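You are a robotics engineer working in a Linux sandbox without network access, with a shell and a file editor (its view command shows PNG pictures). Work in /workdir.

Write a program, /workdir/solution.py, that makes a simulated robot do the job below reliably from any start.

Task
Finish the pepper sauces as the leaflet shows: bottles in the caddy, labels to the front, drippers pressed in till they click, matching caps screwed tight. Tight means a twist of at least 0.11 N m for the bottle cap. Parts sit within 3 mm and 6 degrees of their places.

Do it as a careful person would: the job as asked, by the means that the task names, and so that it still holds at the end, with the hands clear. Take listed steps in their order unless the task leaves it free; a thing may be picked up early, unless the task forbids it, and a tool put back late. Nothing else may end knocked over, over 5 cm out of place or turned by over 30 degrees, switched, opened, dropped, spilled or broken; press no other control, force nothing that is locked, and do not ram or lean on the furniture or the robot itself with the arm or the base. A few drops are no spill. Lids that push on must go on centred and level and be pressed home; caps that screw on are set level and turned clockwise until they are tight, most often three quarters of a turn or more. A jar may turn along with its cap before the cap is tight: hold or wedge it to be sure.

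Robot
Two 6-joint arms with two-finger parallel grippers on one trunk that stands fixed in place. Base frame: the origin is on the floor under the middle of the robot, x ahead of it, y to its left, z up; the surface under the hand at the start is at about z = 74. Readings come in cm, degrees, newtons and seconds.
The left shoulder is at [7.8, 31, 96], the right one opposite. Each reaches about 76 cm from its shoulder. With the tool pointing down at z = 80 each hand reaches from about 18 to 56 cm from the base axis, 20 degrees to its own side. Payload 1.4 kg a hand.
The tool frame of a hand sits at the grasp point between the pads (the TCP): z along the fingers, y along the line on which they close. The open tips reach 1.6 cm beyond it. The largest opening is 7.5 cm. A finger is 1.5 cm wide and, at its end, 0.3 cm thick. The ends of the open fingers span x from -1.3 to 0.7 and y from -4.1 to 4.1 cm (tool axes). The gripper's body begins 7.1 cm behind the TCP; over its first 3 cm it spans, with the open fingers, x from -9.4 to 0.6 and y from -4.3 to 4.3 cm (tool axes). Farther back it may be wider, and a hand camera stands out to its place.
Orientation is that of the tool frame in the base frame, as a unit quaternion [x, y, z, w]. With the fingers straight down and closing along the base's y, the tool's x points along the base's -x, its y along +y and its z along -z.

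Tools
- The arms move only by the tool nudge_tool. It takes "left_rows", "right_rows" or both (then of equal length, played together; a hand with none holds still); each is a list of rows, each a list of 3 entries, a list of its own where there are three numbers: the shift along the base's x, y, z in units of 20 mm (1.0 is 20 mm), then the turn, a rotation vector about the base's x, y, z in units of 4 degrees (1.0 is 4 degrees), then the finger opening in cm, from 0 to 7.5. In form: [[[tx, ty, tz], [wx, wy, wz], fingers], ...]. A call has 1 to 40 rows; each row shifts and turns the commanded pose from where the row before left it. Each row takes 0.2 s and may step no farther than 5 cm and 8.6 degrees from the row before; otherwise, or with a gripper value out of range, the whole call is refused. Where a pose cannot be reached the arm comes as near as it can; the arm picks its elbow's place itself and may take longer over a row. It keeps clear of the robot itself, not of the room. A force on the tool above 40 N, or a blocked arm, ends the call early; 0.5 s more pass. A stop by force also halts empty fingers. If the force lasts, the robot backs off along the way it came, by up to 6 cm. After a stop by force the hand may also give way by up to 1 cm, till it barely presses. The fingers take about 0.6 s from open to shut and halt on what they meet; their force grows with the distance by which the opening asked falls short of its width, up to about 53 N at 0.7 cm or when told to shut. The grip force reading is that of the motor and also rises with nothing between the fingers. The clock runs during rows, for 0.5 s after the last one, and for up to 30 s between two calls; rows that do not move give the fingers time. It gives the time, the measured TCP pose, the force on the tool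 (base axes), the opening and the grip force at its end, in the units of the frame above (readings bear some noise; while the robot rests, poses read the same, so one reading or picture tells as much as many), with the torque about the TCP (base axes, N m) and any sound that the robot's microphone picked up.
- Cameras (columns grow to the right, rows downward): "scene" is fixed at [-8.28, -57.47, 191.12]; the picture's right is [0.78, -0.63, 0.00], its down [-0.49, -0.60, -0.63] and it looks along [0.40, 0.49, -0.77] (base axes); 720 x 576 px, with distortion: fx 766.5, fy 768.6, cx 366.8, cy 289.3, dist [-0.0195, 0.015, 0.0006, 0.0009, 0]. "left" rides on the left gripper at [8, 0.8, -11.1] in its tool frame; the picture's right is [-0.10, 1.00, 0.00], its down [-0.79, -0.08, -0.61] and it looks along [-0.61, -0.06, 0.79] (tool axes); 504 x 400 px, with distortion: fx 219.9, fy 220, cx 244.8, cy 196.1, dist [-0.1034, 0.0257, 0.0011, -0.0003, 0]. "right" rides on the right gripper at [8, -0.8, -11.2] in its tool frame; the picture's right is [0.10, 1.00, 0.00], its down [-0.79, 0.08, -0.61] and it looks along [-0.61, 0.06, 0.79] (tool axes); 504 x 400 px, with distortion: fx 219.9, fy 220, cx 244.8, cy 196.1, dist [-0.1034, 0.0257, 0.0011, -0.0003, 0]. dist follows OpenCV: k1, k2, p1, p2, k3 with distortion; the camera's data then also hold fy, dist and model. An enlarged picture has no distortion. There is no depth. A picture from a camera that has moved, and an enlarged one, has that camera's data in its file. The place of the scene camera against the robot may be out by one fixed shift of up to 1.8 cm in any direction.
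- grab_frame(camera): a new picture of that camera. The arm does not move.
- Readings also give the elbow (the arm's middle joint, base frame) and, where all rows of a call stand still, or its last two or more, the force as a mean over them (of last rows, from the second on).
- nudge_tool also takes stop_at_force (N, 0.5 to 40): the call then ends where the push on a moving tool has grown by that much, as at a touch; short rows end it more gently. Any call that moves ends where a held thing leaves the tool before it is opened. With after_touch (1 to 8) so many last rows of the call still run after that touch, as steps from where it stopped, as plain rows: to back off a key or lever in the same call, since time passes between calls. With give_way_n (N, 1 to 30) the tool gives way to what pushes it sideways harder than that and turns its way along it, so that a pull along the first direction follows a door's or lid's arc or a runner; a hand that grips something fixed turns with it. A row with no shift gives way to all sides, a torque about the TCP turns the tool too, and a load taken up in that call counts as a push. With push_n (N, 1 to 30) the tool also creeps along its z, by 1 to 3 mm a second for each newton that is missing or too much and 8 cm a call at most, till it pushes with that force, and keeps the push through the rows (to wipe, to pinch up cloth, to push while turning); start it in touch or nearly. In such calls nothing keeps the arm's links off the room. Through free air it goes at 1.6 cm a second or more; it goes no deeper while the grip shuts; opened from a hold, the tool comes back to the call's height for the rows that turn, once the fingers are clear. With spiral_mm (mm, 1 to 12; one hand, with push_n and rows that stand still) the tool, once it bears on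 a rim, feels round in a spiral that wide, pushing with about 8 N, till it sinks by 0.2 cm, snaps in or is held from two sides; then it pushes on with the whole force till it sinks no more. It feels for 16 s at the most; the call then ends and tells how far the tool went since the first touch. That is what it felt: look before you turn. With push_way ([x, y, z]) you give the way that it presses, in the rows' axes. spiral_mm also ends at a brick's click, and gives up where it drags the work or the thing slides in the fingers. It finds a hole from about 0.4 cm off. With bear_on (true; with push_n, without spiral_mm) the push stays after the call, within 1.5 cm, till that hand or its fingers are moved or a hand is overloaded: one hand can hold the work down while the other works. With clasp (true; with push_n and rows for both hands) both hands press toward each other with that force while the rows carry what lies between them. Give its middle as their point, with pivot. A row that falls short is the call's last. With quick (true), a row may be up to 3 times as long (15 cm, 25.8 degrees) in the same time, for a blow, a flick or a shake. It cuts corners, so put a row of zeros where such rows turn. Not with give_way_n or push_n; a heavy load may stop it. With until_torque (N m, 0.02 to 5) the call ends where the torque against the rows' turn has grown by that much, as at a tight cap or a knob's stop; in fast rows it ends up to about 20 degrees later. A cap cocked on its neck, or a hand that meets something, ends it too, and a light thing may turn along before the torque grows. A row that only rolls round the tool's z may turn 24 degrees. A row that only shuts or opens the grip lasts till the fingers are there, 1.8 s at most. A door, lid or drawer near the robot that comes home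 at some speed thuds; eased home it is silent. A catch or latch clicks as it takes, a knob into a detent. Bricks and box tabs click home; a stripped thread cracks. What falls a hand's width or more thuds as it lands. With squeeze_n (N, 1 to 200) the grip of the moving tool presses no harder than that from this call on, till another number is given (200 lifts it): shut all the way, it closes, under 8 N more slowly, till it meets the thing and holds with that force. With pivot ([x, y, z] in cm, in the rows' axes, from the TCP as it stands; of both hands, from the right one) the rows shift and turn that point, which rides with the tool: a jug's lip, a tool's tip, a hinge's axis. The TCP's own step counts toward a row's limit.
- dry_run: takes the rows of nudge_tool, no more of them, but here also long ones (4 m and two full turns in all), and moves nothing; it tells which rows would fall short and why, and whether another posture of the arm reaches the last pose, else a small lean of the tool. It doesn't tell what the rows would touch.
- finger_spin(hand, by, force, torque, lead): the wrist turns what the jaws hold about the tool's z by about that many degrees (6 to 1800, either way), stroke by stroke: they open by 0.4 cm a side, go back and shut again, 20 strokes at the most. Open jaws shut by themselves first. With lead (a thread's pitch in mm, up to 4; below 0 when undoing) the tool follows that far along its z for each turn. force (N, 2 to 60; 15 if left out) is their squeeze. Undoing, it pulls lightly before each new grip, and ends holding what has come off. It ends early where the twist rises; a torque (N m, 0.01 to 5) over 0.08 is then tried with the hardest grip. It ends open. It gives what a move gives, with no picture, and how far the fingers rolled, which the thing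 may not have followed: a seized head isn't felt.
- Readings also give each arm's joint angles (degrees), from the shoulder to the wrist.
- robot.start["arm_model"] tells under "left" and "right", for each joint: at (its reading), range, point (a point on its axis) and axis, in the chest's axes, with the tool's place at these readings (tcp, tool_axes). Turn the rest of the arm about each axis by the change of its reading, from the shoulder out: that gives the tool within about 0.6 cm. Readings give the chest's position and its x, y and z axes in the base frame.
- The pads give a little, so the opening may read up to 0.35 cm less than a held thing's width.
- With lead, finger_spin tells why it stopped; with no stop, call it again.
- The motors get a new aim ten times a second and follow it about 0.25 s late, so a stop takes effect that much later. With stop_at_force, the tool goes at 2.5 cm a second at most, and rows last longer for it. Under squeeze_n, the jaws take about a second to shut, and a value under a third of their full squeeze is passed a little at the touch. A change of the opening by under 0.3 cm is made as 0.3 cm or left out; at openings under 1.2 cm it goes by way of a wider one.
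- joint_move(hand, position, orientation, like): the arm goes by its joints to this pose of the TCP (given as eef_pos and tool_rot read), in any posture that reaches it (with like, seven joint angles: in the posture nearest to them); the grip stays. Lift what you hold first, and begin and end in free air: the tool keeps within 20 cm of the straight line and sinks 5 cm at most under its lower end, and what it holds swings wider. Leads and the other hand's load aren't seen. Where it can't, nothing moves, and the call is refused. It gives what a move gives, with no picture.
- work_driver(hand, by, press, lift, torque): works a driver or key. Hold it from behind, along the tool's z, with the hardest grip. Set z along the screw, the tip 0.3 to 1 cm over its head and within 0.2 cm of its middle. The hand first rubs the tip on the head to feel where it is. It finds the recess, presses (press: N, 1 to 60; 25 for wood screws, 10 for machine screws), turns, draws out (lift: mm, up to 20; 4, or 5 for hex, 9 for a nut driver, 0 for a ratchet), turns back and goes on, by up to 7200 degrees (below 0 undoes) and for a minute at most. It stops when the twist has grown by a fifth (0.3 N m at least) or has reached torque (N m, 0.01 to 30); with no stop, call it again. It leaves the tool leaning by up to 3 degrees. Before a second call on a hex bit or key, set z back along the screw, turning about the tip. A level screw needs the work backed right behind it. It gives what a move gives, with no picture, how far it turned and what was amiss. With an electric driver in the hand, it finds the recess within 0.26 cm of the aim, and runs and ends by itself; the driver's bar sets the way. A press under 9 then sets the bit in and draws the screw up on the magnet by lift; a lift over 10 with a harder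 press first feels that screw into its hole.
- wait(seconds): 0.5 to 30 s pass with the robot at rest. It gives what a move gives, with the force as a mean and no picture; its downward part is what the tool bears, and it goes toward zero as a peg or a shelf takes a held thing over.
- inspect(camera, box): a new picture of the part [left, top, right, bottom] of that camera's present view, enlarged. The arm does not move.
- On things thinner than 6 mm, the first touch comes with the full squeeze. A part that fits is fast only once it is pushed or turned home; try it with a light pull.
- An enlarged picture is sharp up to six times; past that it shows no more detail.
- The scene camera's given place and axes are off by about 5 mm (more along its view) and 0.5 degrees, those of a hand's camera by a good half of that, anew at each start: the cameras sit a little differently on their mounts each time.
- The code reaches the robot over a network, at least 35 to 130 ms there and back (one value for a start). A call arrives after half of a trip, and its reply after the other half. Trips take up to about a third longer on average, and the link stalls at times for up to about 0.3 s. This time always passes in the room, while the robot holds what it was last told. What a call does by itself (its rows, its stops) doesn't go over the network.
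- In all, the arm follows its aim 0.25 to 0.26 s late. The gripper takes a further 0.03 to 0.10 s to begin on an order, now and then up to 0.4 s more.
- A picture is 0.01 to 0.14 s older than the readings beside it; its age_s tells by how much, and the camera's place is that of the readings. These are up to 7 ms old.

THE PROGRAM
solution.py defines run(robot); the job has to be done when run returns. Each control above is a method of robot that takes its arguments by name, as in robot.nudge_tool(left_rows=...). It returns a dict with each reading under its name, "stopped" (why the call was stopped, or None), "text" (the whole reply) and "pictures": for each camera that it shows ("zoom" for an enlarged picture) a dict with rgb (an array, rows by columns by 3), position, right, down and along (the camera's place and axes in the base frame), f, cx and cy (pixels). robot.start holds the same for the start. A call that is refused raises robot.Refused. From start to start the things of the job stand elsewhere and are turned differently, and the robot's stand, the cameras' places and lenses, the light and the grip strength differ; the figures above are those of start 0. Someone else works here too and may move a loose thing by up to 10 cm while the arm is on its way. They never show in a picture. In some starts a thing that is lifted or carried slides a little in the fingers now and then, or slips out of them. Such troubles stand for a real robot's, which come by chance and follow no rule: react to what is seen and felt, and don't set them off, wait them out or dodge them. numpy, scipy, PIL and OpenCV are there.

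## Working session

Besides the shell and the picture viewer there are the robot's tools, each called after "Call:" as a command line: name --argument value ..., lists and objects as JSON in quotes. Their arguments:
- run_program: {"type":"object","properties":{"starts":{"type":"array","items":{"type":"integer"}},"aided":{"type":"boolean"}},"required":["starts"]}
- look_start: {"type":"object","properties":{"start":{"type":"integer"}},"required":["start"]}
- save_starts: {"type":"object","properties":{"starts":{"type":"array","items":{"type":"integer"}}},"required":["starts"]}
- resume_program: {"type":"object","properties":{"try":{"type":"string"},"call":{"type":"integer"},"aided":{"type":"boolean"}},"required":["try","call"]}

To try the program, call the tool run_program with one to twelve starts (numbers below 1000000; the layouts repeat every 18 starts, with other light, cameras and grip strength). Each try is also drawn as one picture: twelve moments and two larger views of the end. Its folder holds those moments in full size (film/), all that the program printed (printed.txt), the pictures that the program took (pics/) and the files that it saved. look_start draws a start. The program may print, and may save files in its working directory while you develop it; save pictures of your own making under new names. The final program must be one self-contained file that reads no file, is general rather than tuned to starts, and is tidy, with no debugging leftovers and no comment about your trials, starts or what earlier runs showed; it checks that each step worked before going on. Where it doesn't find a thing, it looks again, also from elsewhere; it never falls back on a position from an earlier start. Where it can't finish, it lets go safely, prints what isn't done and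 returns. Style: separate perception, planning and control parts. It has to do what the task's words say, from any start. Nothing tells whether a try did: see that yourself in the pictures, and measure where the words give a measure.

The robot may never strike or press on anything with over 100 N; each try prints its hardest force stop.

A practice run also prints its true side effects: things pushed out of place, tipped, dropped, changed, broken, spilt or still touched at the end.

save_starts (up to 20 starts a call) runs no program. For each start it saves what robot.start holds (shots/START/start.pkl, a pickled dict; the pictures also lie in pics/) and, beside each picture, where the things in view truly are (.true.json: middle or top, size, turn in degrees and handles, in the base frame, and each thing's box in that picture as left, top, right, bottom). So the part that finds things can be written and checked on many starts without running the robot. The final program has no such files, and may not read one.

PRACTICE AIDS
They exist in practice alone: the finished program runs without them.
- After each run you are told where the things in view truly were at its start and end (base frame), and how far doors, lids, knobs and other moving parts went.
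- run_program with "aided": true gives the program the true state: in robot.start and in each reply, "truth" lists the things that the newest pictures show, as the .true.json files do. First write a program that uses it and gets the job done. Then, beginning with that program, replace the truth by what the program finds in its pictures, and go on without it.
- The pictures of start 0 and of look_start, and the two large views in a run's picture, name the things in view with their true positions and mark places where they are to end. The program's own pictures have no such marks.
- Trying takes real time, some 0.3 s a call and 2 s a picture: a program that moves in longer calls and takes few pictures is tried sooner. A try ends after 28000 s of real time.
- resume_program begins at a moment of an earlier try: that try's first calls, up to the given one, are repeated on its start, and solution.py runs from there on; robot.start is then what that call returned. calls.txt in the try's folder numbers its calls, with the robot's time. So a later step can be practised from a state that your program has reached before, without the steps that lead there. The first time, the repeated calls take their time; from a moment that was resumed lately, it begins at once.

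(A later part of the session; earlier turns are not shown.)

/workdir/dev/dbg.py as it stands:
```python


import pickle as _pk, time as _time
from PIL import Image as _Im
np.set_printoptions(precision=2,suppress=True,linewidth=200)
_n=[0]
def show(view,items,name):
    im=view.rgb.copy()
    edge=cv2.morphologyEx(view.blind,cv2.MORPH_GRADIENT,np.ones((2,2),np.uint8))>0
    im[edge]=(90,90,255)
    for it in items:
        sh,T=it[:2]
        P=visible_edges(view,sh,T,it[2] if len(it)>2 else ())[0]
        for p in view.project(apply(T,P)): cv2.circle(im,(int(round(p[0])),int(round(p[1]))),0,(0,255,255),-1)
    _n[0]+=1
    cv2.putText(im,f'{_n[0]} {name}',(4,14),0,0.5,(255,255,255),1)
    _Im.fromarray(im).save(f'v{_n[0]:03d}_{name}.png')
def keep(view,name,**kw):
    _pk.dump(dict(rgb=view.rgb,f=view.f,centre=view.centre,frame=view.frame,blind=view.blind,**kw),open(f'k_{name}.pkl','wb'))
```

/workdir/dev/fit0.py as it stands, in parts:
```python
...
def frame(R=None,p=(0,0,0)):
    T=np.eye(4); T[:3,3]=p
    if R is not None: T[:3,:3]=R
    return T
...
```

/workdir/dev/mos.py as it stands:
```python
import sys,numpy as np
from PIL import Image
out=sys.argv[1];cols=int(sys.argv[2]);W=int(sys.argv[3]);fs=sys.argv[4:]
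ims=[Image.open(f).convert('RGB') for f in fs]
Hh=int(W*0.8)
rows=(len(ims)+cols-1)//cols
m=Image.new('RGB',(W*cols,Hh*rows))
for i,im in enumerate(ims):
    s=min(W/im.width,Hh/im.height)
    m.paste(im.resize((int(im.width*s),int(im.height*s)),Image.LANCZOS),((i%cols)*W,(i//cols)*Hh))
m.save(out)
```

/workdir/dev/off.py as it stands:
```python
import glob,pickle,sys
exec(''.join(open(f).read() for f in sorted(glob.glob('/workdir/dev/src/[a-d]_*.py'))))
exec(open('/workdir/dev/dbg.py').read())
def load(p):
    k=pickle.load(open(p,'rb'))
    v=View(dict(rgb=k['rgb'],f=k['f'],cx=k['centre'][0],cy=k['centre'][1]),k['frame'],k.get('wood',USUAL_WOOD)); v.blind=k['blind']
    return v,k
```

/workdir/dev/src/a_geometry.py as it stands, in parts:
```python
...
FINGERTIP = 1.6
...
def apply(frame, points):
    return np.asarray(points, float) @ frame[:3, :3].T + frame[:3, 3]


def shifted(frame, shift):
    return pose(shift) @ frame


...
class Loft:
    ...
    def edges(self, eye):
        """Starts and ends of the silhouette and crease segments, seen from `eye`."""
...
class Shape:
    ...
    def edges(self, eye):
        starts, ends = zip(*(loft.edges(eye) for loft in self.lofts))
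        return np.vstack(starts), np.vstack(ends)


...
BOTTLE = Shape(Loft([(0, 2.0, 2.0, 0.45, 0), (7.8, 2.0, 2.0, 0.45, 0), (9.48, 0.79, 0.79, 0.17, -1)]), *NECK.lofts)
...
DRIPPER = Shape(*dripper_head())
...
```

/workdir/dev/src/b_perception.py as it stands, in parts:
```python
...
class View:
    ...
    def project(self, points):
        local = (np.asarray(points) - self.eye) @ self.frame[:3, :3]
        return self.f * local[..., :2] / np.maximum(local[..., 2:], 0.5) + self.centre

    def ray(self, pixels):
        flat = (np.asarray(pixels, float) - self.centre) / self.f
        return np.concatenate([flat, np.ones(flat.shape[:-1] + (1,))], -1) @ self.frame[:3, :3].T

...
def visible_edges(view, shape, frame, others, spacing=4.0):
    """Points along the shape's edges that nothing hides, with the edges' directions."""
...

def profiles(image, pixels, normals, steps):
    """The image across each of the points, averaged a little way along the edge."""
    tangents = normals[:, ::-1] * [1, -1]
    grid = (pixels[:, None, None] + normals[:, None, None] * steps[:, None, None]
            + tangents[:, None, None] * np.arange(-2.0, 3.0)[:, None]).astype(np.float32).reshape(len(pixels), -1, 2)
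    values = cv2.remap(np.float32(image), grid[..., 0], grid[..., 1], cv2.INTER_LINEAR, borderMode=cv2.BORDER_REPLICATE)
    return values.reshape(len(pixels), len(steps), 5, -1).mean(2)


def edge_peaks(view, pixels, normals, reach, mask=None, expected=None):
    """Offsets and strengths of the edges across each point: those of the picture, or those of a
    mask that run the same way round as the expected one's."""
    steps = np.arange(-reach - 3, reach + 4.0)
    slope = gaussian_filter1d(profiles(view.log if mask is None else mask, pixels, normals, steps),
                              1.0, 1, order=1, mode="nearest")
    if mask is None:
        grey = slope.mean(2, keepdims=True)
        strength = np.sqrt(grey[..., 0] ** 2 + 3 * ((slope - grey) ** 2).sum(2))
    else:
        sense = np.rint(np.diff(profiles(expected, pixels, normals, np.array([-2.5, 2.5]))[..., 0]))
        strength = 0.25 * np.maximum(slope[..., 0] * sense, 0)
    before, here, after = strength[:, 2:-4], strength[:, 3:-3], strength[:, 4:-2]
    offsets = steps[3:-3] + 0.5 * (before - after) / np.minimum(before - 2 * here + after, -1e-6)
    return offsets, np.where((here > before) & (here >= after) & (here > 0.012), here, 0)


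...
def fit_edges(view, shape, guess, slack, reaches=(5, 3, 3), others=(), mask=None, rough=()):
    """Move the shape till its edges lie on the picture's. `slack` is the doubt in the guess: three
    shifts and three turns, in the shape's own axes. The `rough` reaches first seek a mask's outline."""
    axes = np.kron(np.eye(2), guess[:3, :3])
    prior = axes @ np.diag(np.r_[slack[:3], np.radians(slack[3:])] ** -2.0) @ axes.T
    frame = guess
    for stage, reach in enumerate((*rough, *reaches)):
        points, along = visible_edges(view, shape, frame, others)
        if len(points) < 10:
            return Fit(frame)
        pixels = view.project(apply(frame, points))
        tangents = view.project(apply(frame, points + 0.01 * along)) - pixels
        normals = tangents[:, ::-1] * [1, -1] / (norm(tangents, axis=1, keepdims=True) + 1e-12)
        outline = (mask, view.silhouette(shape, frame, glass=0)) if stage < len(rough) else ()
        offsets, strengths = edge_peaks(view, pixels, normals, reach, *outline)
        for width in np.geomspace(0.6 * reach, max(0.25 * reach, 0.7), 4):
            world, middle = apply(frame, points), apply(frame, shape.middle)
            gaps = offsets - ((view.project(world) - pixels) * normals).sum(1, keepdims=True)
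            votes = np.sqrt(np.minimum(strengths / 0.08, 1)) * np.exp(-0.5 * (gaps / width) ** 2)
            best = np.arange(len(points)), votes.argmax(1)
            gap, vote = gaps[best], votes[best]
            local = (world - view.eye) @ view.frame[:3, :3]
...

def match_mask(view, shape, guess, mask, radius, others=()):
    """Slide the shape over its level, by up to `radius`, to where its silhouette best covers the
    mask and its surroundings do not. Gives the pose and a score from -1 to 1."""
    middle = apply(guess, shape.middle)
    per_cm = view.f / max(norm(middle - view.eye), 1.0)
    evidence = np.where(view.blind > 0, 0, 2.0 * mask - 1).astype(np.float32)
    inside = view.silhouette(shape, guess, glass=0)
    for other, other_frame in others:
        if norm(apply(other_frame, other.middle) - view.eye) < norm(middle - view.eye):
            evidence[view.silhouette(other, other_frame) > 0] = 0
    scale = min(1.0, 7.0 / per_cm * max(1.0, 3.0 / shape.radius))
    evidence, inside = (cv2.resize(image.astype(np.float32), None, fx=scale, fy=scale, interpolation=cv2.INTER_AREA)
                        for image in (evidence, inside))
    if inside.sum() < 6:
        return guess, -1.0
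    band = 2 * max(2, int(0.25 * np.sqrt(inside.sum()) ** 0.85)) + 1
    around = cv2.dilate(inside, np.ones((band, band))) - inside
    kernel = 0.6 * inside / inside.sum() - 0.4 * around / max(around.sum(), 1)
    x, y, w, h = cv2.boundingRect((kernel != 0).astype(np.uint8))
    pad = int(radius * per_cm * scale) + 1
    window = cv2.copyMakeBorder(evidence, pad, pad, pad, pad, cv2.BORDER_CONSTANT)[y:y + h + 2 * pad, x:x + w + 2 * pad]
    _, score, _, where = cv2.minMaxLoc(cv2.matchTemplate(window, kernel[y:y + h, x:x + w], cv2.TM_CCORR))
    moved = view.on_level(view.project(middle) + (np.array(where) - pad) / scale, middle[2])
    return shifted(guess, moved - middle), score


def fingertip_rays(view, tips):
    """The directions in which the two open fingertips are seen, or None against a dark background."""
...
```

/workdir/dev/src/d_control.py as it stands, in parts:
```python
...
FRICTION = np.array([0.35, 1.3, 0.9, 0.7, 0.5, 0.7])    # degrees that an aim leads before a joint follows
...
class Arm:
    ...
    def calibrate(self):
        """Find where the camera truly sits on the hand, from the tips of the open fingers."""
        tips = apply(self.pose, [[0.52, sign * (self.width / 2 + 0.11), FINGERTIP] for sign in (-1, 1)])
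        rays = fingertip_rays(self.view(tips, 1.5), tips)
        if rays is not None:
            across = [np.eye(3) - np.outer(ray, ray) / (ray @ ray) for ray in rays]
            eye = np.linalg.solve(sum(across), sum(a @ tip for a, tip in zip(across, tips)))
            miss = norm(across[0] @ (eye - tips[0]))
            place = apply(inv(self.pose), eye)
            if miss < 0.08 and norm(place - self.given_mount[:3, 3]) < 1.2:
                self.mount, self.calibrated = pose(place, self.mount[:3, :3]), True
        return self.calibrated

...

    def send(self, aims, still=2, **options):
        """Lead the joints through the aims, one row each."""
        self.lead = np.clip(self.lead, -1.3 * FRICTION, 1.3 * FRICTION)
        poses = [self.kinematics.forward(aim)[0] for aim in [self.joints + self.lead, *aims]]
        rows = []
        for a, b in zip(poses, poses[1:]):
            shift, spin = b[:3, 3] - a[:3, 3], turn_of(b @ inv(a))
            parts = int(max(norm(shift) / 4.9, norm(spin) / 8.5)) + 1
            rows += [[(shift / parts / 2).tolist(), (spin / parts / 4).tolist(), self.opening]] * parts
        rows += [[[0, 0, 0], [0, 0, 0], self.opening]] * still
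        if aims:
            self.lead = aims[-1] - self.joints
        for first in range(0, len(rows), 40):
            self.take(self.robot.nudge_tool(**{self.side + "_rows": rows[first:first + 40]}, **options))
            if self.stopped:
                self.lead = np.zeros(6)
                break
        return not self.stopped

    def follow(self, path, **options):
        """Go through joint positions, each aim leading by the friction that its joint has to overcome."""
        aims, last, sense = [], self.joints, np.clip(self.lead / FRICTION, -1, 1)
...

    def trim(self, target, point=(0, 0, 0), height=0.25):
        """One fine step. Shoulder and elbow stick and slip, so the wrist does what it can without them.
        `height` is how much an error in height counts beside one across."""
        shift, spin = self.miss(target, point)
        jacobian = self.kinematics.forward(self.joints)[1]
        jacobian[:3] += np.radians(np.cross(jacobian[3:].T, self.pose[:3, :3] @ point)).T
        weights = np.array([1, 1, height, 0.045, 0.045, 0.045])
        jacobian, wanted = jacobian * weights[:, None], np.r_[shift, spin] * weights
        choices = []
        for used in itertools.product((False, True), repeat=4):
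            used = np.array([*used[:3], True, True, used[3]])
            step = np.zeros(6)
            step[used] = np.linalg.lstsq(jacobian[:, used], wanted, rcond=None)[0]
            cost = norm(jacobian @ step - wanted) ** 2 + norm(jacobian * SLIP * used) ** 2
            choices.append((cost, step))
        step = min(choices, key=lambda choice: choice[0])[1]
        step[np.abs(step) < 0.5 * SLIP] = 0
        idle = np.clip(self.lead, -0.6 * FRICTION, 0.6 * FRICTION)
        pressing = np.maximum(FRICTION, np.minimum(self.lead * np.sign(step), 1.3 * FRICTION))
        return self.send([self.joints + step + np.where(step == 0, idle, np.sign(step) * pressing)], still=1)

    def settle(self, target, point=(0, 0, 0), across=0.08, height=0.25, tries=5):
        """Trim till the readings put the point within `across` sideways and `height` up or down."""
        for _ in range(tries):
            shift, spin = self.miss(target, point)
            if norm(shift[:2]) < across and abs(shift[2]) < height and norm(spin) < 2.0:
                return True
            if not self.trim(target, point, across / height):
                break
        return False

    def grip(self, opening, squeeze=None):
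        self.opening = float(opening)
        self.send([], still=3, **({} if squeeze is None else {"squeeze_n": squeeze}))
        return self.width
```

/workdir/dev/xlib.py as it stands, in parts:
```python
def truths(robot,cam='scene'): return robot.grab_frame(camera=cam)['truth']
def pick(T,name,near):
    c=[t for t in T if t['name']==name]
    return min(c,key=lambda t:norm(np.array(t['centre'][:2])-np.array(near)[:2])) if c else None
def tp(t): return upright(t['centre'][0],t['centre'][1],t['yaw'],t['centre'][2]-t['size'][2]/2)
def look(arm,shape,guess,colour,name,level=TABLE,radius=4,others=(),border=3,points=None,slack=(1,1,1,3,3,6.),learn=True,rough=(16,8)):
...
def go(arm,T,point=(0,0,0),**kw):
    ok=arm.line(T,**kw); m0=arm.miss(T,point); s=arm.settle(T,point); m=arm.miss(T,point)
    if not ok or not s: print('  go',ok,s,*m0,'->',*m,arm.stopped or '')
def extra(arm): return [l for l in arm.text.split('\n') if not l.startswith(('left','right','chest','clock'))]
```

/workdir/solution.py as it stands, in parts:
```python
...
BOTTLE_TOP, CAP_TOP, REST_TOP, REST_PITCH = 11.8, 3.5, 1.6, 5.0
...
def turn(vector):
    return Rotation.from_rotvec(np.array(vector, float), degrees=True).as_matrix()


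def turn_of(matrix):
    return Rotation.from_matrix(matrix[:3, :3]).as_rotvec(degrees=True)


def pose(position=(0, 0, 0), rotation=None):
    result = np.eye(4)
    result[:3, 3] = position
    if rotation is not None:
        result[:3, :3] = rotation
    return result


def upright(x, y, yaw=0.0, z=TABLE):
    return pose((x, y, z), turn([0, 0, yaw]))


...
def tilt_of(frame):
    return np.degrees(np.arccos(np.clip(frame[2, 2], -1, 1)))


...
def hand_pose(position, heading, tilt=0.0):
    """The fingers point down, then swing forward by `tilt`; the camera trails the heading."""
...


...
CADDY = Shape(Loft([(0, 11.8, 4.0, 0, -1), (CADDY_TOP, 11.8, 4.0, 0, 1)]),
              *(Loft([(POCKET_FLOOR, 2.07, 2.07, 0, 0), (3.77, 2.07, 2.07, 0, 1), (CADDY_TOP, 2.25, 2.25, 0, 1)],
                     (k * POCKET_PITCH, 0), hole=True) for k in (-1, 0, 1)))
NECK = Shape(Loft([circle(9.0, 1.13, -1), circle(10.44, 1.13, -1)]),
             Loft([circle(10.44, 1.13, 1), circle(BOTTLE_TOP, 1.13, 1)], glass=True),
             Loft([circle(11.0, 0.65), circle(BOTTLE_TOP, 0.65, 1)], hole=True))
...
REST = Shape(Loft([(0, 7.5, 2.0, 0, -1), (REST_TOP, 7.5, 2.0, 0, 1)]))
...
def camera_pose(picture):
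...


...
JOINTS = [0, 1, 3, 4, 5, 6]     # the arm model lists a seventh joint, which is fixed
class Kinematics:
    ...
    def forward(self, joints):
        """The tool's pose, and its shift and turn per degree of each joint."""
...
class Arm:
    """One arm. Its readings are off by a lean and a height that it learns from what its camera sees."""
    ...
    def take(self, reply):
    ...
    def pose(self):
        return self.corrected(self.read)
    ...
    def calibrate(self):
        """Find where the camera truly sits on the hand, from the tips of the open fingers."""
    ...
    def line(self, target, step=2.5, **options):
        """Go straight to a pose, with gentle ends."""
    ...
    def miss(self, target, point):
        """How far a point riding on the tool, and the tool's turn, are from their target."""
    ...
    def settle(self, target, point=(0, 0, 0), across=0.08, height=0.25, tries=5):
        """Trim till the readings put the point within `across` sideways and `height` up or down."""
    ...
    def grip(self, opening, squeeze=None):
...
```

Call:
run_program --starts '[16,52]'

```text
start 16: the program ran to its end; ended at 335 s after 168 calls; force stops 0; side effects: none; picture: runs/009_start16/film.png
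truly, at the start (base frame, cm): sauce caddy middle [32.9, -1.3, 76.0], turned -83.0 degrees; pepper sauce bottle middle [44.8, 16.2, 79.9], turned 134.0 degrees; pepper sauce bottle middle [43.4, 32.8, 79.9], turned -161.0 degrees; pepper sauce bottle middle [23.2, 14.4, 79.9], turned -98.0 degrees; dripper middle [26.9, -20.2, 76.0], turned -75.0 degrees; bottle cap middle [50.7, -29.3, 75.7], turned -90.0 degrees; dripper middle [28.2, -25.0, 76.0], turned -75.0 degrees; bottle cap middle [50.1, -16.6, 75.7], turned -84.0 degrees; dripper middle [29.5, -29.8, 76.0], turned -75.0 degrees; bottle cap middle [38.0, -32.9, 75.7], turned -113.0 degrees; dripper rest middle [28.2, -25.0, 74.8], turned -75.0 degrees; measuring cup middle [25.0, -61.0, 93.6], turned -90.0 degrees; leaflet middle [66.6, -22.0, 87.3], turned 90.0 degrees; rice jar middle [36.5, -63.0, 99.2], turned -80.0 degrees
truly, at the end (base frame, cm): sauce caddy middle [32.9, -1.3, 76.0], turned -83.0 degrees; pepper sauce bottle middle [44.8, 16.2, 79.9], turned 134.0 degrees; pepper sauce bottle middle [43.4, 32.8, 79.9], turned -161.0 degrees; pepper sauce bottle middle [23.2, 14.4, 79.9], turned -98.0 degrees; dripper middle [26.9, -20.2, 76.0], turned -75.0 degrees; bottle cap middle [50.7, -29.3, 75.7], turned -90.0 degrees; dripper middle [28.2, -25.0, 76.0], turned -75.0 degrees; bottle cap middle [50.1, -16.6, 75.7], turned -84.0 degrees; dripper middle [29.5, -29.8, 76.0], turned -75.0 degrees; bottle cap middle [38.0, -32.9, 75.7], turned -113.0 degrees; dripper rest middle [28.2, -25.0, 74.8], turned -75.0 degrees; measuring cup middle [25.0, -61.0, 93.6], turned -90.0 degrees; leaflet middle [65.6, 26.9, 87.3], turned -90.0 degrees; rice jar middle [36.5, -63.0, 99.2], turned -80.0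 degrees; leaflet middle [66.6, -22.0, 87.3], turned 90.0 degrees
True [-0.52 -0.05  0.86]
7.5 7.5 [ 0.52 -3.81  1.45] [0.52 3.81 1.45] sep-w 0.12
6 6.0 [ 0.52 -3.09  1.47] [0.52 3.1  1.46] sep-w 0.19
4.5 4.5 [ 0.52 -2.36  1.48] [0.52 2.37 1.48] sep-w 0.23
3.6 3.59 [ 0.52 -1.92  1.48] [0.52 1.93 1.47] sep-w 0.26
2 1.99 [ 0.52 -1.13  1.47] [0.52 0.44 1.83] sep-w -0.42
1.2 1.2 [ 0.52 -0.74  1.48] [0.52 0.44 1.81] sep-w -0.02
3.6 3.59 [ 0.52 -1.92  1.48] [0.52 1.93 1.47] sep-w 0.26
7.5 7.5 [ 0.52 -3.82  1.45] [0.52 3.81 1.45] sep-w 0.13
True [-0.23 -0.16  0.38]
7.5 7.5 [ 0.52 -3.8   1.76] [0.52 3.94 1.71] sep-w 0.23
6 6.0 [ 0.52 -3.06  1.76] [0.52 3.2  1.73] sep-w 0.26
4.5 4.5 [ 0.52 -2.32  1.77] [0.52 2.46 1.74] sep-w 0.28
3.6 3.59 [ 0.52 -1.88  1.78] [0.52 2.02 1.75] sep-w 0.31
2 1.99 [ 0.52 -1.08  1.78] [0.52 1.23 1.77] sep-w 0.32
1.2 1.2 [ 0.52 -0.68  1.77] [0.52 0.84 1.76] sep-w 0.32
3.6 3.59 [ 0.52 -1.88  1.78] [0.52 2.02 1.75] sep-w 0.31
7.5 7.5 [ 0.52 -3.8   1.76] [0.52 3.93 1.71] sep-w 0.22
  go True False [ 0.16 -0.05  0.32] [ 0.14 -0.64 -0.21] -> [ 0.07  0.01 -0.11] [ 0.48  0.4  -0.17]

start 52: the program ran to its end; ended at 335 s after 171 calls; force stops 0; side effects: none; picture: runs/009_start52/film.png
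truly, at the start (base frame, cm): sauce caddy middle [32.9, -1.3, 76.0], turned -83.0 degrees; pepper sauce bottle middle [44.8, 16.2, 79.9], turned 134.0 degrees; pepper sauce bottle middle [43.4, 32.8, 79.9], turned -161.0 degrees; pepper sauce bottle middle [23.2, 14.4, 79.9], turned -98.0 degrees; dripper middle [26.9, -20.2, 76.0], turned -75.0 degrees; bottle cap middle [50.7, -29.3, 75.7], turned -90.0 degrees; dripper middle [28.2, -25.0, 76.0], turned -75.0 degrees; bottle cap middle [50.1, -16.6, 75.7], turned -84.0 degrees; dripper middle [29.5, -29.8, 76.0], turned -75.0 degrees; bottle cap middle [38.0, -32.9, 75.7], turned -113.0 degrees; dripper rest middle [28.2, -25.0, 74.8], turned -75.0 degrees; leaflet middle [66.6, -22.0, 87.3], turned 90.0 degrees; measuring cup middle [25.0, -61.0, 93.6], turned -90.0 degrees; leaflet middle [65.6, 26.9, 87.3], turned -90.0 degrees
truly, at the end (base frame, cm): sauce caddy middle [32.9, -1.3, 76.0], turned -83.0 degrees; pepper sauce bottle middle [44.8, 16.2, 79.9], turned 134.0 degrees; pepper sauce bottle middle [43.4, 32.8, 79.9], turned -161.0 degrees; pepper sauce bottle middle [23.2, 14.4, 79.9], turned -98.0 degrees; dripper middle [26.9, -20.2, 76.0], turned -75.0 degrees; bottle cap middle [50.7, -29.3, 75.7], turned -90.0 degrees; dripper middle [28.2, -25.0, 76.0], turned -75.0 degrees; bottle cap middle [50.1, -16.6, 75.7], turned -84.0 degrees; dripper middle [29.5, -29.8, 76.0], turned -75.0 degrees; bottle cap middle [38.0, -32.9, 75.7], turned -113.0 degrees; dripper rest middle [28.2, -25.0, 74.8], turned -75.0 degrees; measuring cup middle [25.0, -61.0, 93.6], turned -90.0 degrees; leaflet middle [65.6, 26.9, 87.3], turned -90.0 degrees; leaflet middle [66.6, -22.0, 87.3], turned 90.0 degrees
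  go True False [ 0.12  0.07 -0.19] [-0.11  0.23  0.11] -> [ 0.02  0.05 -0.03] [-0.   -0.11  0.11] 
True [-0.52 -0.01  0.15]
7.5 7.5 [ 0.52 -3.82  1.6 ] [0.52 3.9  1.52] sep-w 0.22
6 6.0 [ 0.52 -3.07  1.59] [0.52 3.15 1.52] sep-w 0.22
4.5 4.51 [ 0.52 -2.33  1.58] [0.52 2.42 1.54] sep-w 0.24
3.6 3.61 [ 0.52 -1.89  1.58] [0.52 1.97 1.54] sep-w 0.25
2 2.0 [ 0.52 -1.1   1.59] [0.52 1.2  1.57] sep-w 0.30
1.2 1.2 [ 0.52 -0.71  1.59] [0.52 0.8  1.56] sep-w 0.31
3.6 3.61 [ 0.52 -1.89  1.58] [0.52 1.97 1.54] sep-w 0.25
7.5 7.5 [ 0.52 -3.82  1.6 ] [0.52 3.9  1.52] sep-w 0.22
True [-0.3   0.36  0.37]
7.5 7.5 [ 0.52 -3.79  1.5 ] [0.52 3.92 1.56] sep-w 0.21
6 6.0 [ 0.52 -3.04  1.51] [0.52 3.19 1.57] sep-w 0.23
4.5 4.51 [ 0.52 -2.31  1.52] [0.52 2.45 1.55] sep-w 0.25
3.6 3.61 [ 0.52 -1.86  1.52] [0.52 2.01 1.57] sep-w 0.26
2 2.0 [ 0.52 -1.07  1.53] [0.52 1.22 1.56] sep-w 0.30
1.2 1.2 [ 0.52 -0.68  1.54] [0.52 0.83 1.58] sep-w 0.32
3.6 3.61 [ 0.52 -1.86  1.52] [0.52 2.01 1.57] sep-w 0.26
7.5 7.5 [ 0.52 -3.79  1.5 ] [0.52 3.92 1.56] sep-w 0.21
  go True False [ 0.19 -0.18  0.54] [-0.14 -0.75  0.21] -> [-0.15 -0.05 -0.13] [ 0.14  1.33 -0.21]
```

```bash
cd /workdir/dev; cat > e8.py <<'E'
def run(robot):
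    L=Arm(robot,'left');R=Arm(robot,'right')
    rng=np.random.default_rng(0)
    for a in (R,L):
        s=1 if a is L else -1
        print('given',a.given_mount[:3,3], 'start read',(inv(a.read)@camera_pose(robot.start['pictures'][a.side]))[:3,3])
        for i in range(6):
            a.line(hand_pose(np.array([36,28*s,97])+rng.uniform(-4,4,3),rng.uniform(-30,30),15))
            r0=a.read.copy()
            rep=robot.inspect(camera=a.side,box=[0,0,100,80]); c=camera_pose(rep['pictures']['zoom'])
            w=robot.wait(seconds=.5); a.take(w); r1=a.read.copy()
            c2=camera_pose(robot.inspect(camera=a.side,box=[0,0,100,80])['pictures']['zoom'])
            fk=a.kinematics.forward(np.array(w[a.side+'_joint angles'])[JOINTS])[0]
            print((inv(r0)@c)[:3,3],(inv(r1)@c2)[:3,3],(inv(fk)@c2)[:3,3],turn_of(inv(r1@a.given_mount)@c2),'moved',(inv(r0)@r1)[:3,3],(inv(c)@c2)[:3,3])
    print([k for k in rep])
E
cat src/[a-d]_*.py dbg.py xlib.py e8.py > ../solution.py
cat > an5.py <<'E'
import pickle,numpy as np
np.set_printoptions(precision=2,suppress=True,linewidth=200)
for run in ('009_start16','009_start52'):
  D=pickle.load(open(f'../runs/{run}/lead.pkl','rb'))
  for side in ('right','left'):
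    d=[x for x in D if x['side']==side]
    lead=np.array([x['qc']-x['q'] for x in d])
    tau=np.array([np.degrees(x['J'][:3].T)@np.array(x['F'])/100+x['J'][3:].T@np.array(x['T']) for x in d])
    print(run,side,'lead mean',lead.mean(0),'sd',lead.std(0),'min',lead.min(0),'max',lead.max(0))
    for j in range(6):
        A=np.c_[lead[:,j],np.ones(len(d))]; c=np.linalg.lstsq(A,tau[:,j],rcond=None)[0]
        print('  j',j,'k Nm/deg %.3f off %.2f'%tuple(c),'resid in deg %.2f'%(np.std(tau[:,j]-A@c)/abs(c[0])),'corr %.2f'%np.corrcoef(lead[:,j],tau[:,j])[0,1])
E
python3 an5.py
```

```text
009_start16 right lead mean [-0.34 -1.23 -0.27  0.06  0.42  0.09] sd [0.43 0.91 0.71 0.58 0.53 0.55] min [-1.07 -2.66 -1.84 -1.12 -0.5  -0.96] max [0.41 0.52 0.89 1.11 1.25 1.1 ]
  j 0 k Nm/deg -0.295 off -0.08 resid in deg 0.30 corr -0.81
  j 1 k Nm/deg 0.160 off 0.20 resid in deg 1.32 corr 0.57
  j 2 k Nm/deg -0.955 off -0.45 resid in deg 0.34 corr -0.90
  j 3 k Nm/deg 0.505 off -0.21 resid in deg 0.82 corr 0.58
  j 4 k Nm/deg 0.021 off -0.02 resid in deg 4.00 corr 0.13
  j 5 k Nm/deg -0.070 off 0.01 resid in deg 0.41 corr -0.80
009_start16 left lead mean [-0.29  1.15 -0.79  1.12 -0.38 -0.56] sd [0.43 0.8  0.9  0.7  0.54 0.65] min [-0.99  0.05 -2.32 -0.25 -1.16 -1.66] max [0.49 2.51 0.99 2.42 0.78 0.7 ]
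  j 0 k Nm/deg -0.316 off -0.09 resid in deg 0.22 corr -0.89
  j 1 k Nm/deg 0.212 off -0.12 resid in deg 0.97 corr 0.64
  j 2 k Nm/deg -0.773 off -0.44 resid in deg 0.46 corr -0.89
  j 3 k Nm/deg 0.218 off -0.19 resid in deg 2.27 corr 0.29
  j 4 k Nm/deg 0.013 off 0.00 resid in deg 7.20 corr 0.08
  j 5 k Nm/deg -0.065 off -0.04 resid in deg 0.51 corr -0.79
009_start52 right lead mean [-0.22  0.5  -0.21  0.25  0.73  0.11] sd [0.43 0.89 0.78 0.65 0.57 0.53] min [-0.86 -0.7  -1.86 -0.9  -0.22 -0.83] max [0.65 2.26 1.09 1.59 1.64 0.97]
  j 0 k Nm/deg -0.317 off -0.06 resid in deg 0.25 corr -0.86
  j 1 k Nm/deg 0.170 off -0.08 resid in deg 1.22 corr 0.59
  j 2 k Nm/deg -0.863 off -0.35 resid in deg 0.38 corr -0.90
  j 3 k Nm/deg 0.459 off -0.27 resid in deg 0.86 corr 0.60
  j 4 k Nm/deg 0.017 off -0.02 resid in deg 5.25 corr 0.11
  j 5 k Nm/deg -0.067 off 0.01 resid in deg 0.50 corr -0.73
009_start52 left lead mean [-0.18  0.86 -0.93 -0.6   0.47  0.17] sd [0.39 0.78 0.93 0.68 0.48 0.59] min [-0.89 -0.28 -2.58 -1.79 -0.31 -0.81] max [0.46 2.32 0.65 0.55 1.32 1.07]
  j 0 k Nm/deg -0.334 off -0.06 resid in deg 0.27 corr -0.82
  j 1 k Nm/deg 0.251 off -0.10 resid in deg 0.79 corr 0.70
  j 2 k Nm/deg -0.772 off -0.56 resid in deg 0.47 corr -0.89
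  j 3 k Nm/deg 0.262 off 0.21 resid in deg 1.84 corr 0.34
  j 4 k Nm/deg 0.006 off -0.01 resid in deg 18.02 corr 0.03
  j 5 k Nm/deg -0.063 off 0.01 resid in deg 0.60 corr -0.70
```

Call:
run_program --starts '[16]' --aided true

```text
start 16: the program ran to its end; ended at 42 s after 48 calls; force stops 0; side effects: none; picture: runs/010_start16/film.png
truly, at the start (base frame, cm): sauce caddy middle [32.9, -1.3, 76.0], turned -83.0 degrees; pepper sauce bottle middle [44.8, 16.2, 79.9], turned 134.0 degrees; pepper sauce bottle middle [43.4, 32.8, 79.9], turned -161.0 degrees; pepper sauce bottle middle [23.2, 14.4, 79.9], turned -98.0 degrees; dripper middle [26.9, -20.2, 76.0], turned -75.0 degrees; bottle cap middle [50.7, -29.3, 75.7], turned -90.0 degrees; dripper middle [28.2, -25.0, 76.0], turned -75.0 degrees; bottle cap middle [50.1, -16.6, 75.7], turned -84.0 degrees; dripper middle [29.5, -29.8, 76.0], turned -75.0 degrees; bottle cap middle [38.0, -32.9, 75.7], turned -113.0 degrees; dripper rest middle [28.2, -25.0, 74.8], turned -75.0 degrees; measuring cup middle [25.0, -61.0, 93.6], turned -90.0 degrees; leaflet middle [66.6, -22.0, 87.3], turned 90.0 degrees; rice jar middle [36.5, -63.0, 99.2], turned -80.0 degrees
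truly, at the end (base frame, cm): sauce caddy middle [32.9, -1.3, 76.0], turned -83.0 degrees; pepper sauce bottle middle [44.8, 16.2, 79.9], turned 134.0 degrees; pepper sauce bottle middle [43.4, 32.8, 79.9], turned -161.0 degrees; pepper sauce bottle middle [23.2, 14.4, 79.9], turned -98.0 degrees; dripper middle [26.9, -20.2, 76.0], turned -75.0 degrees; bottle cap middle [50.7, -29.3, 75.7], turned -90.0 degrees; dripper middle [28.2, -25.0, 76.0], turned -75.0 degrees; bottle cap middle [50.1, -16.6, 75.7], turned -84.0 degrees; dripper middle [29.5, -29.8, 76.0], turned -75.0 degrees; bottle cap middle [38.0, -32.9, 75.7], turned -113.0 degrees; dripper rest middle [28.2, -25.0, 74.8], turned -75.0 degrees; measuring cup middle [25.0, -61.0, 93.6], turned -90.0 degrees; rice jar middle [36.5, -63.0, 99.2], turned -80.0 degrees; leaflet middle [65.6, 26.9, 87.3], turned -90.0 degrees; leaflet middle [66.6, -22.0, 87.3], turned 90.0 degrees
given [  7.99  -0.75 -11.19] start read [  7.99  -0.75 -11.19]
[  8.05  -0.77 -11.2 ] [  8.05  -0.76 -11.22] [  8.02  -0.74 -11.21] [-0.02 -0.04  0.06] moved [-0.   -0.01  0.01] [-0. -0. -0.]
[  8.02  -0.75 -11.17] [  8.01  -0.75 -11.17] [  7.97  -0.76 -11.2 ] [-0.09  0.01  0.01] moved [-0.   -0.   -0.01] [-0.    0.01  0.  ]
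[  8.07  -0.73 -11.17] [  8.07  -0.74 -11.17] [  8.02  -0.72 -11.18] [-0.09 -0.12 -0.01] moved [-0.01  0.01 -0.01] [ 0.01  0.01 -0.01]
[  8.02  -0.76 -11.17] [  8.02  -0.78 -11.17] [  8.02  -0.73 -11.21] [-0.03  0.1   0.01] moved [-0.01  0.    0.  ] [-0.01  0.    0.  ]
[  8.    -0.73 -11.17] [  8.01  -0.73 -11.18] [  8.01  -0.74 -11.2 ] [ 0.03 -0.06 -0.01] moved [0. 0. 0.] [ 0.   -0.01 -0.01]
[  8.    -0.73 -11.2 ] [  7.99  -0.74 -11.19] [  7.97  -0.74 -11.18] [ 0.08  0.03 -0.01] moved [ 0.01 -0.01  0.01] [-0.01 -0.01  0.  ]
given [  7.95   0.71 -11.14] start read [  7.96   0.73 -11.14]
[  7.99   0.75 -11.12] [  7.99   0.75 -11.13] [  8.     0.73 -11.12] [-0.08 -0.08 -0.  ] moved [-0.01  0.    0.  ] [0.01 0.02 0.  ]
[  7.98   0.75 -11.09] [  7.95   0.74 -11.13] [  7.97   0.69 -11.15] [ 0.07 -0.08 -0.05] moved [0. 0. 0.] [ 0.03  0.02 -0.01]
[  7.99   0.71 -11.12] [  8.     0.7  -11.12] [  7.99   0.69 -11.13] [-0.04  0.01  0.06] moved [0.04 0.02 0.05] [ 0.01 -0.04  0.01]
[  7.96   0.72 -11.13] [  7.98   0.71 -11.11] [  7.95   0.72 -11.12] [-0.01  0.02 -0.02] moved [-0.    0.01 -0.01] [0.   0.01 0.  ]
[  7.98   0.76 -11.11] [  7.99   0.74 -11.12] [  7.97   0.7  -11.13] [ 0.01 -0.01 -0.  ] moved [ 0.   -0.    0.01] [-0.01 -0.01  0.  ]
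[  7.99   0.71 -11.12] [  8.02   0.7  -11.12] [  8.02   0.7  -11.13] [-0.1  -0.02 -0.01] moved [0.   0.01 0.01] [ 0.   -0.01 -0.01]
['stopped', 'text', '4.17 times; it has an f, cx and cy of its own', 'truth', 'pictures']
```

```bash
cd /workdir/dev; python3 - <<'E'
p='src/b_perception.py'; s=open(p).read()
a=s.index('def match_mask')
s=s[:a]+'''def match_edges(view, shape, guess, radius, depth, others=()):
    """Try every place within `radius` across the view and `depth` along it, and give the one at
    which the shape's edges meet the most edges of the picture."""
    points, along = visible_edges(view, shape, guess, others)
    if len(points) < 10:
        return guess
    middle = apply(guess, points.mean(0))
    distance = (middle - view.eye) @ view.frame[:3, 2]
    scale = min(1.0, 32 * distance / view.f)
    image = cv2.GaussianBlur(cv2.resize(view.log, None, fx=scale, fy=scale, interpolation=cv2.INTER_AREA), (0, 0), 0.9)
    down, right = np.gradient(image, axis=(0, 1))
    pad, maps = int(radius * view.f / distance * scale) + 1, []
    for angle in np.arange(8) * np.pi / 8:
        strength = np.sqrt(np.minimum(edge_strength(right * np.cos(angle) + down * np.sin(angle)) / 0.06, 1))
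        maps.append(np.pad(np.float32(strength - cv2.GaussianBlur(strength, (0, 0), 3.0)), pad + 20))
    pixels, normals = edge_pixels(view, guess, points, along)
    bins = np.rint(np.arctan2(normals[:, 1], normals[:, 0]) * 8 / np.pi).astype(int) % 8
    centre, best = view.project(middle), (-np.inf,)
    offsets = np.arange(-pad, pad + 1.0)
    penalty = 0.02 * len(points) * np.add.outer(offsets ** 2, offsets ** 2) / pad ** 2
    for closer in np.linspace(-depth, depth, 2 * int(np.ceil(depth / 0.25)) + 1):
        grown = centre + (pixels - centre) * distance / (distance - closer)
        corners = np.clip(np.rint((grown + 0.5) * scale - 0.5).astype(int) + 20, 0, np.array(image.shape[1::-1]) + 39)
        score = sum(maps[k][y:y + 2 * pad + 1, x:x + 2 * pad + 1] for k, (x, y) in zip(bins, corners)) - penalty
        y, x = np.unravel_index(score.argmax(), score.shape)
        best = max(best, (score[y, x], closer, x - pad, y - pad))
    _, closer, *moved = best
    return shifted(guess, view.eye + view.ray(centre + np.array(moved) / scale) * (distance - closer) - middle)


'''+s[a:]
s=s.replace('''def profiles(''','''def edge_pixels(view, frame, points, along):
    """Where edge points lie in the picture, and the directions across their edges."""
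    pixels = view.project(apply(frame, points))
    tangents = view.project(apply(frame, points + 0.01 * along)) - pixels
    return pixels, tangents[:, ::-1] * [1, -1] / (norm(tangents, axis=1, keepdims=True) + 1e-12)


def edge_strength(slope):
    """A change of colour counts for more than one of brightness, which a shadow also makes."""
    grey = slope.mean(-1, keepdims=True)
    return np.sqrt(grey[..., 0] ** 2 + 3 * ((slope - grey) ** 2).sum(-1))


def profiles(''')
s=s.replace('''        grey = slope.mean(2, keepdims=True)
        strength = np.sqrt(grey[..., 0] ** 2 + 3 * ((slope - grey) ** 2).sum(2))
    else''','''        strength = edge_strength(slope)
    else''')
s=s.replace('''        pixels = view.project(apply(frame, points))
        tangents = view.project(apply(frame, points + 0.01 * along)) - pixels
        normals = tangents[:, ::-1] * [1, -1] / (norm(tangents, axis=1, keepdims=True) + 1e-12)
''','''        pixels, normals = edge_pixels(view, frame, points, along)
''')
open(p,'w').write(s)
p='src/d_control.py'; s=open(p).read()
s=s.replace('''        tips = apply(self.pose, [[0.52, sign * (self.width / 2 + 0.11), FINGERTIP] for sign in (-1, 1)])
        rays = fingertip_rays(self.view(tips, 1.5), tips)
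''','''        in_hand = [[0.52, sign * (self.width / 2 + 0.13), FINGERTIP] for sign in (-1, 1)]
        view = self.view(apply(self.pose, in_hand), 1.5)
        tips = apply(self.pose, in_hand)
        rays = fingertip_rays(view, tips)
''')
s=s.replace('''    def send(self, aims, still=2, **options):
        """Lead the joints through the aims, one row each."""
        self.lead = np.clip(self.lead, -1.3 * FRICTION, 1.3 * FRICTION)
''','''    def send(self, aims, still=3, free=True, **options):
        """Lead the joints through the aims, one row each. In `free` air, a lag beyond the friction is
        the arm's sag and is made up for from then on; where the tool may touch something, it is not."""
''')
s=s.replace('''                self.lead = np.zeros(6)
                break
        return not self.stopped
''','''                self.lead = np.zeros(6)
                break
        if free:
            self.lead = np.clip(self.lead, -1.3 * FRICTION, 1.3 * FRICTION)
        return not self.stopped
''')
s=s.replace("def trim(self, target, point=(0, 0, 0), height=0.25):","def trim(self, target, point=(0, 0, 0), height=0.25, free=True):")
s=s.replace("np.sign(step) * pressing)], still=1)","np.sign(step) * pressing)], free=free)")
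s=s.replace("across=0.08, height=0.25, tries=5):","across=0.08, height=0.25, tries=5, free=True):")
s=s.replace("across / height):","across / height, free):")
s=s.replace("self.send([], still=3, **(","self.send([], still=4, free=False, **(")
open(p,'w').write(s)
E
cat > t1.py <<'E'
exec(open('/workdir/dev/off.py').read())
import os,time; os.chdir('/tmp'); os.system('rm -f /tmp/v0*.png')
for n,sh in (('011_held',DRIPPER),('012_held',DRIPPER),('015_neck',BOTTLE),('016_neck',BOTTLE),('017_neck',BOTTLE),('018_held',DRIPPER)):
    v,k=load(f'/workdir/runs/008_start16/k_{n}.pkl')
    oth=[(DRIPPER,k['others'][0])] if sh is BOTTLE else []
    t=time.time()
    g=match_edges(v,sh,k['T'],.9,.5,oth); t1=time.time()
    f=fit_edges(v,sh,g,np.array([.3,.3,.3,1,1,1]),others=oth)
    print(n,(g-k['T'])[:3,3],(f.frame-g)[:3,3],f.share,t1-t,time.time()-t1)
    show(v,[(sh,f.frame,oth)],n)
E
python3 t1.py; python3 mos.py /tmp/m.png 3 504 /tmp/v0*.png
```

```text
011_held [-0.04  0.26 -0.28] [ 0.12  0.07 -0.19] 0.8152610441767069 0.016824007034301758 0.011388778686523438
012_held [-0.22  0.12  0.19] [ 0.28  0.12 -0.46] 0.7768924302788844 0.016357421875 0.010706901550292969
015_neck [-0.35  0.09 -0.13] [ 0.01 -0.07  0.1 ] 0.8243243243243243 0.035027265548706055 0.02125072479248047
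016_neck [-0.27 -0.41 -0.05] [ 0.11 -0.08  0.02] 0.8153846153846154 0.02953958511352539 0.018674850463867188
017_neck [-0.4  -0.46  0.16] [ 0.12 -0.03  0.03] 0.8307692307692308 0.031403541564941406 0.019330501556396484
018_held [0.02 0.02 0.02] [-0.02 -0.02 -0.02] 0.7890625 0.017204999923706055 0.010865211486816406
```

View /tmp/m.png

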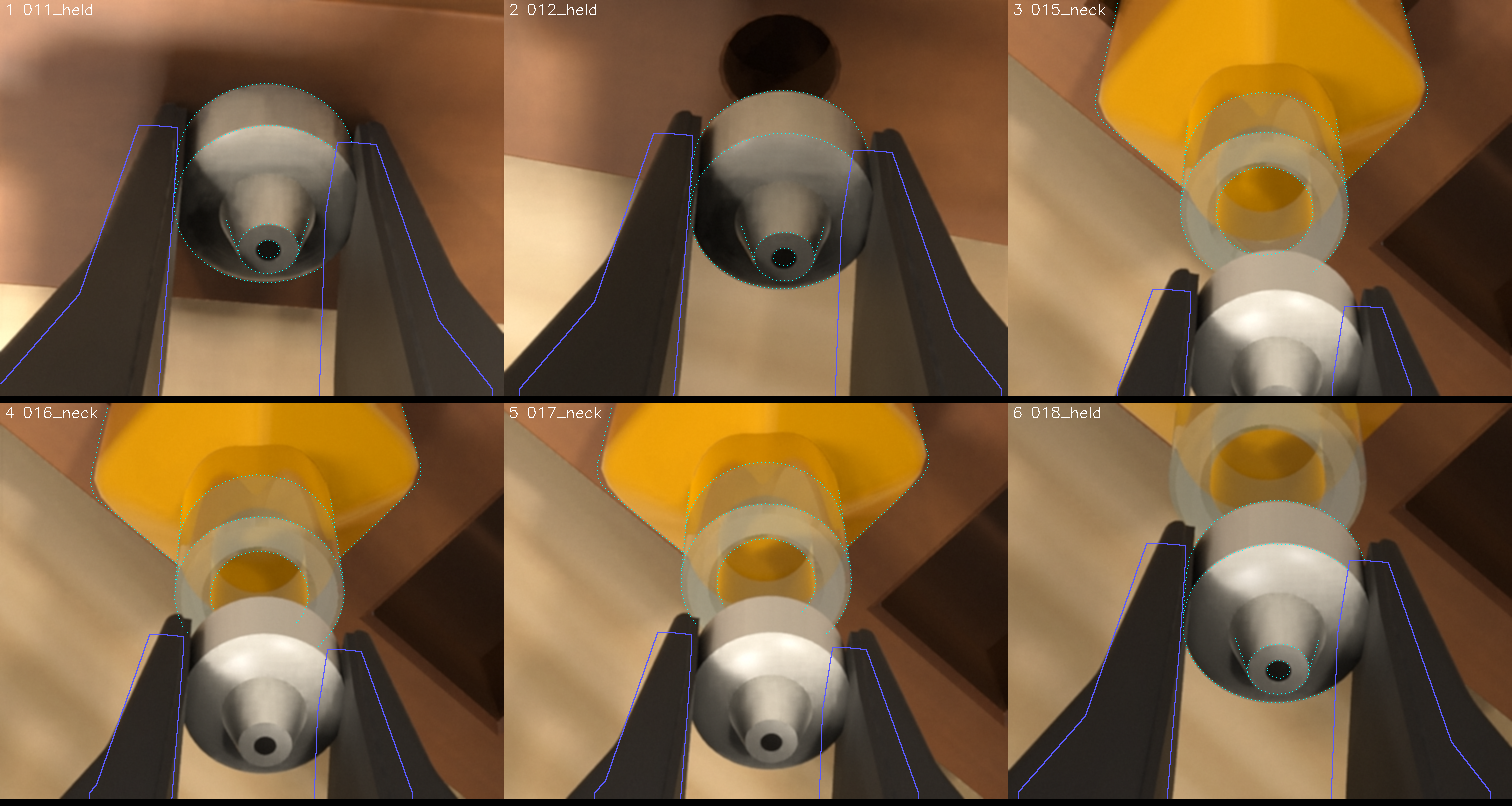

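```bash
cd /workdir/dev; cat >> xlib.py <<'E'
def near(arm,shape,guess,name,others=(),points=None,border=1,slack=(.3,.3,.3,.5,.5,1),radius=.9,depth=.5,v=None):
    v=v or arm.view(apply(guess,shape.corners if points is None else points),border)
    g=match_edges(v,shape,guess,radius,depth,others)
    f=fit_edges(v,shape,g,np.array(slack,float),others=others)
    show(v,[(shape,f.frame,others)],name); keep(v,f'{_n[0]:03d}_'+name,T=f.frame,wood=arm.wood,others=[o[1] for o in others],hand=arm.pose)
    print(_n[0],name,'share %.2f'%f.share,f.count,'moved',(f.frame-guess)[:3,3],'tilt %.1f'%tilt_of(f.frame))
    return f.frame
def short(t): return t and (t['centre'],t['yaw'],t['tilt'],t['foot_top_z'])
def brief(a): return [l[:110] for l in extra(a)]
E
cat > e9.py <<'E'
def dripper(robot,R,cad,k=0,off=(0,0)):
    rest=upright(28.2,-25,-75)
    ds=lambda:[(DRIPPER,rest@pose([k*5,0,REST_TOP])) for k in (-1,0,1)]
    go(R,hand_pose([29,-25,88],15,0))
    rest=look(R,REST,rest,'brown','rest',others=ds())
    d=ds()[1][1]
    g=hand_pose([0,0,1.8],90,0)
    R.opening=3.6
    go(R,shifted(d@g,[0,0,2.5]))
    rest=look(R,REST,rest,'brown','rest',others=ds(),radius=0,border=1); d=ds()[1][1]
    go(R,shifted(d@g,[0,0,.9]))
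    d=near(R,DRIPPER,d,'d')
    R.line(d@g,free=False); R.settle(d@g,free=False,tries=2); print(R.miss(d@g,(0,0,0)))
    d=near(R,DRIPPER,d,'d')
    print('grip',R.grip(0,20),brief(R))
    def inhand(held,v=None):
        h=inv(R.pose)@near(R,DRIPPER,R.pose@held,'held',slack=(.3,.15,.3,1,3,1),v=v)
        print('   held',(g@h)[:3,3],turn_of(g@h)); return h
    held=inhand(inv(R.pose)@d)
    p=R.pose; R.line(shifted(R.pose,[0,0,3]),step=.5); print('lift',(R.pose-p)[:3,3],R.force,R.width,brief(R))
    held=inhand(held)
    go(R,shifted(R.pose,[0,0,14]))
    b=cad@pose([0,0,1],turn([0,0,-90]))
    seat=lambda up: pose(apply(b,[0,0,BOTTLE_TOP+up])+[*off,0],turn([0,0,40-90]))@inv(held)
    go(R,seat(6))
    oth=lambda:[(DRIPPER,R.pose@held),(CADDY,cad)]
    cad=look(R,CADDY,cad,'brown','cad',others=[(BOTTLE,b)],border=1); b=cad@pose([0,0,1],turn([0,0,-90]))
    def rep():
        T=truths(robot,'right'); tb=pick(T,'pepper sauce bottle',b[:3,3]); td=pick(T,'dripper',b[:3,3])
        print('   truth',np.array(td['centre'])-tb['centre']-[0,0,5.9+.45],td['tilt'],short(tb),'vision',(R.pose@held)[:3,3]-apply(b,[0,0,BOTTLE_TOP]),R.force,brief(R))
    for up in (3,1.6,1.2):
        go(R,seat(up),held[:3,3])
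        v=R.view(np.vstack([apply(b,NECK.corners),apply(R.pose@held,DRIPPER.corners)]),.5)
        held=inhand(held,v)
        b=near(R,BOTTLE,b,'neck',others=oth(),v=v); rep()
    go(R,seat(1.2),held[:3,3]); rep()
    R.line(seat(0),step=.2,stop_at_force=8,free=False); rep()
    pic=lambda:show(R.view(apply(b,NECK.corners+[0,0,1])),[],'in')
    pic()
    for n in (5,10,15,20,25,30):
        R.send([],still=5,push_n=n,free=False); rep()
    pic()
    R.grip(3.6); rep()
    go(R,shifted(R.pose,[0,0,2])); rep()
    pic()
    go(R,shifted(R.pose,[0,0,5])); pic()
def run(robot):
    L=Arm(robot,'left');R=Arm(robot,'right')
    R.calibrate()
    T=truths(robot); cad=tp(pick(T,'sauce caddy',(0,0)))
    dripper(robot,R,cad)
    robot.wait(seconds=1); print('MARK')
E
cat > res.py <<'E'

_Arm=Arm
class Arm(_Arm):
    def __init__(self,robot,side):
        if 'arm_model' not in robot.start or side not in robot.start.get('pictures',{}):
            now=dict(robot.start)
            s0=_pk.load(open('/workdir/shots/16/start.pkl','rb'))
            robot.start=s0; _Arm.__init__(self,robot,side); self.take(robot.wait(seconds=.5)); self.lead=np.zeros(6)
        else: _Arm.__init__(self,robot,side)
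        self.take(robot.wait(seconds=.5)); self.lead=np.zeros(6)
E
cat src/[a-d]_*.py dbg.py xlib.py res.py e9.py > ../solution.py
```

```text
(no output)
```

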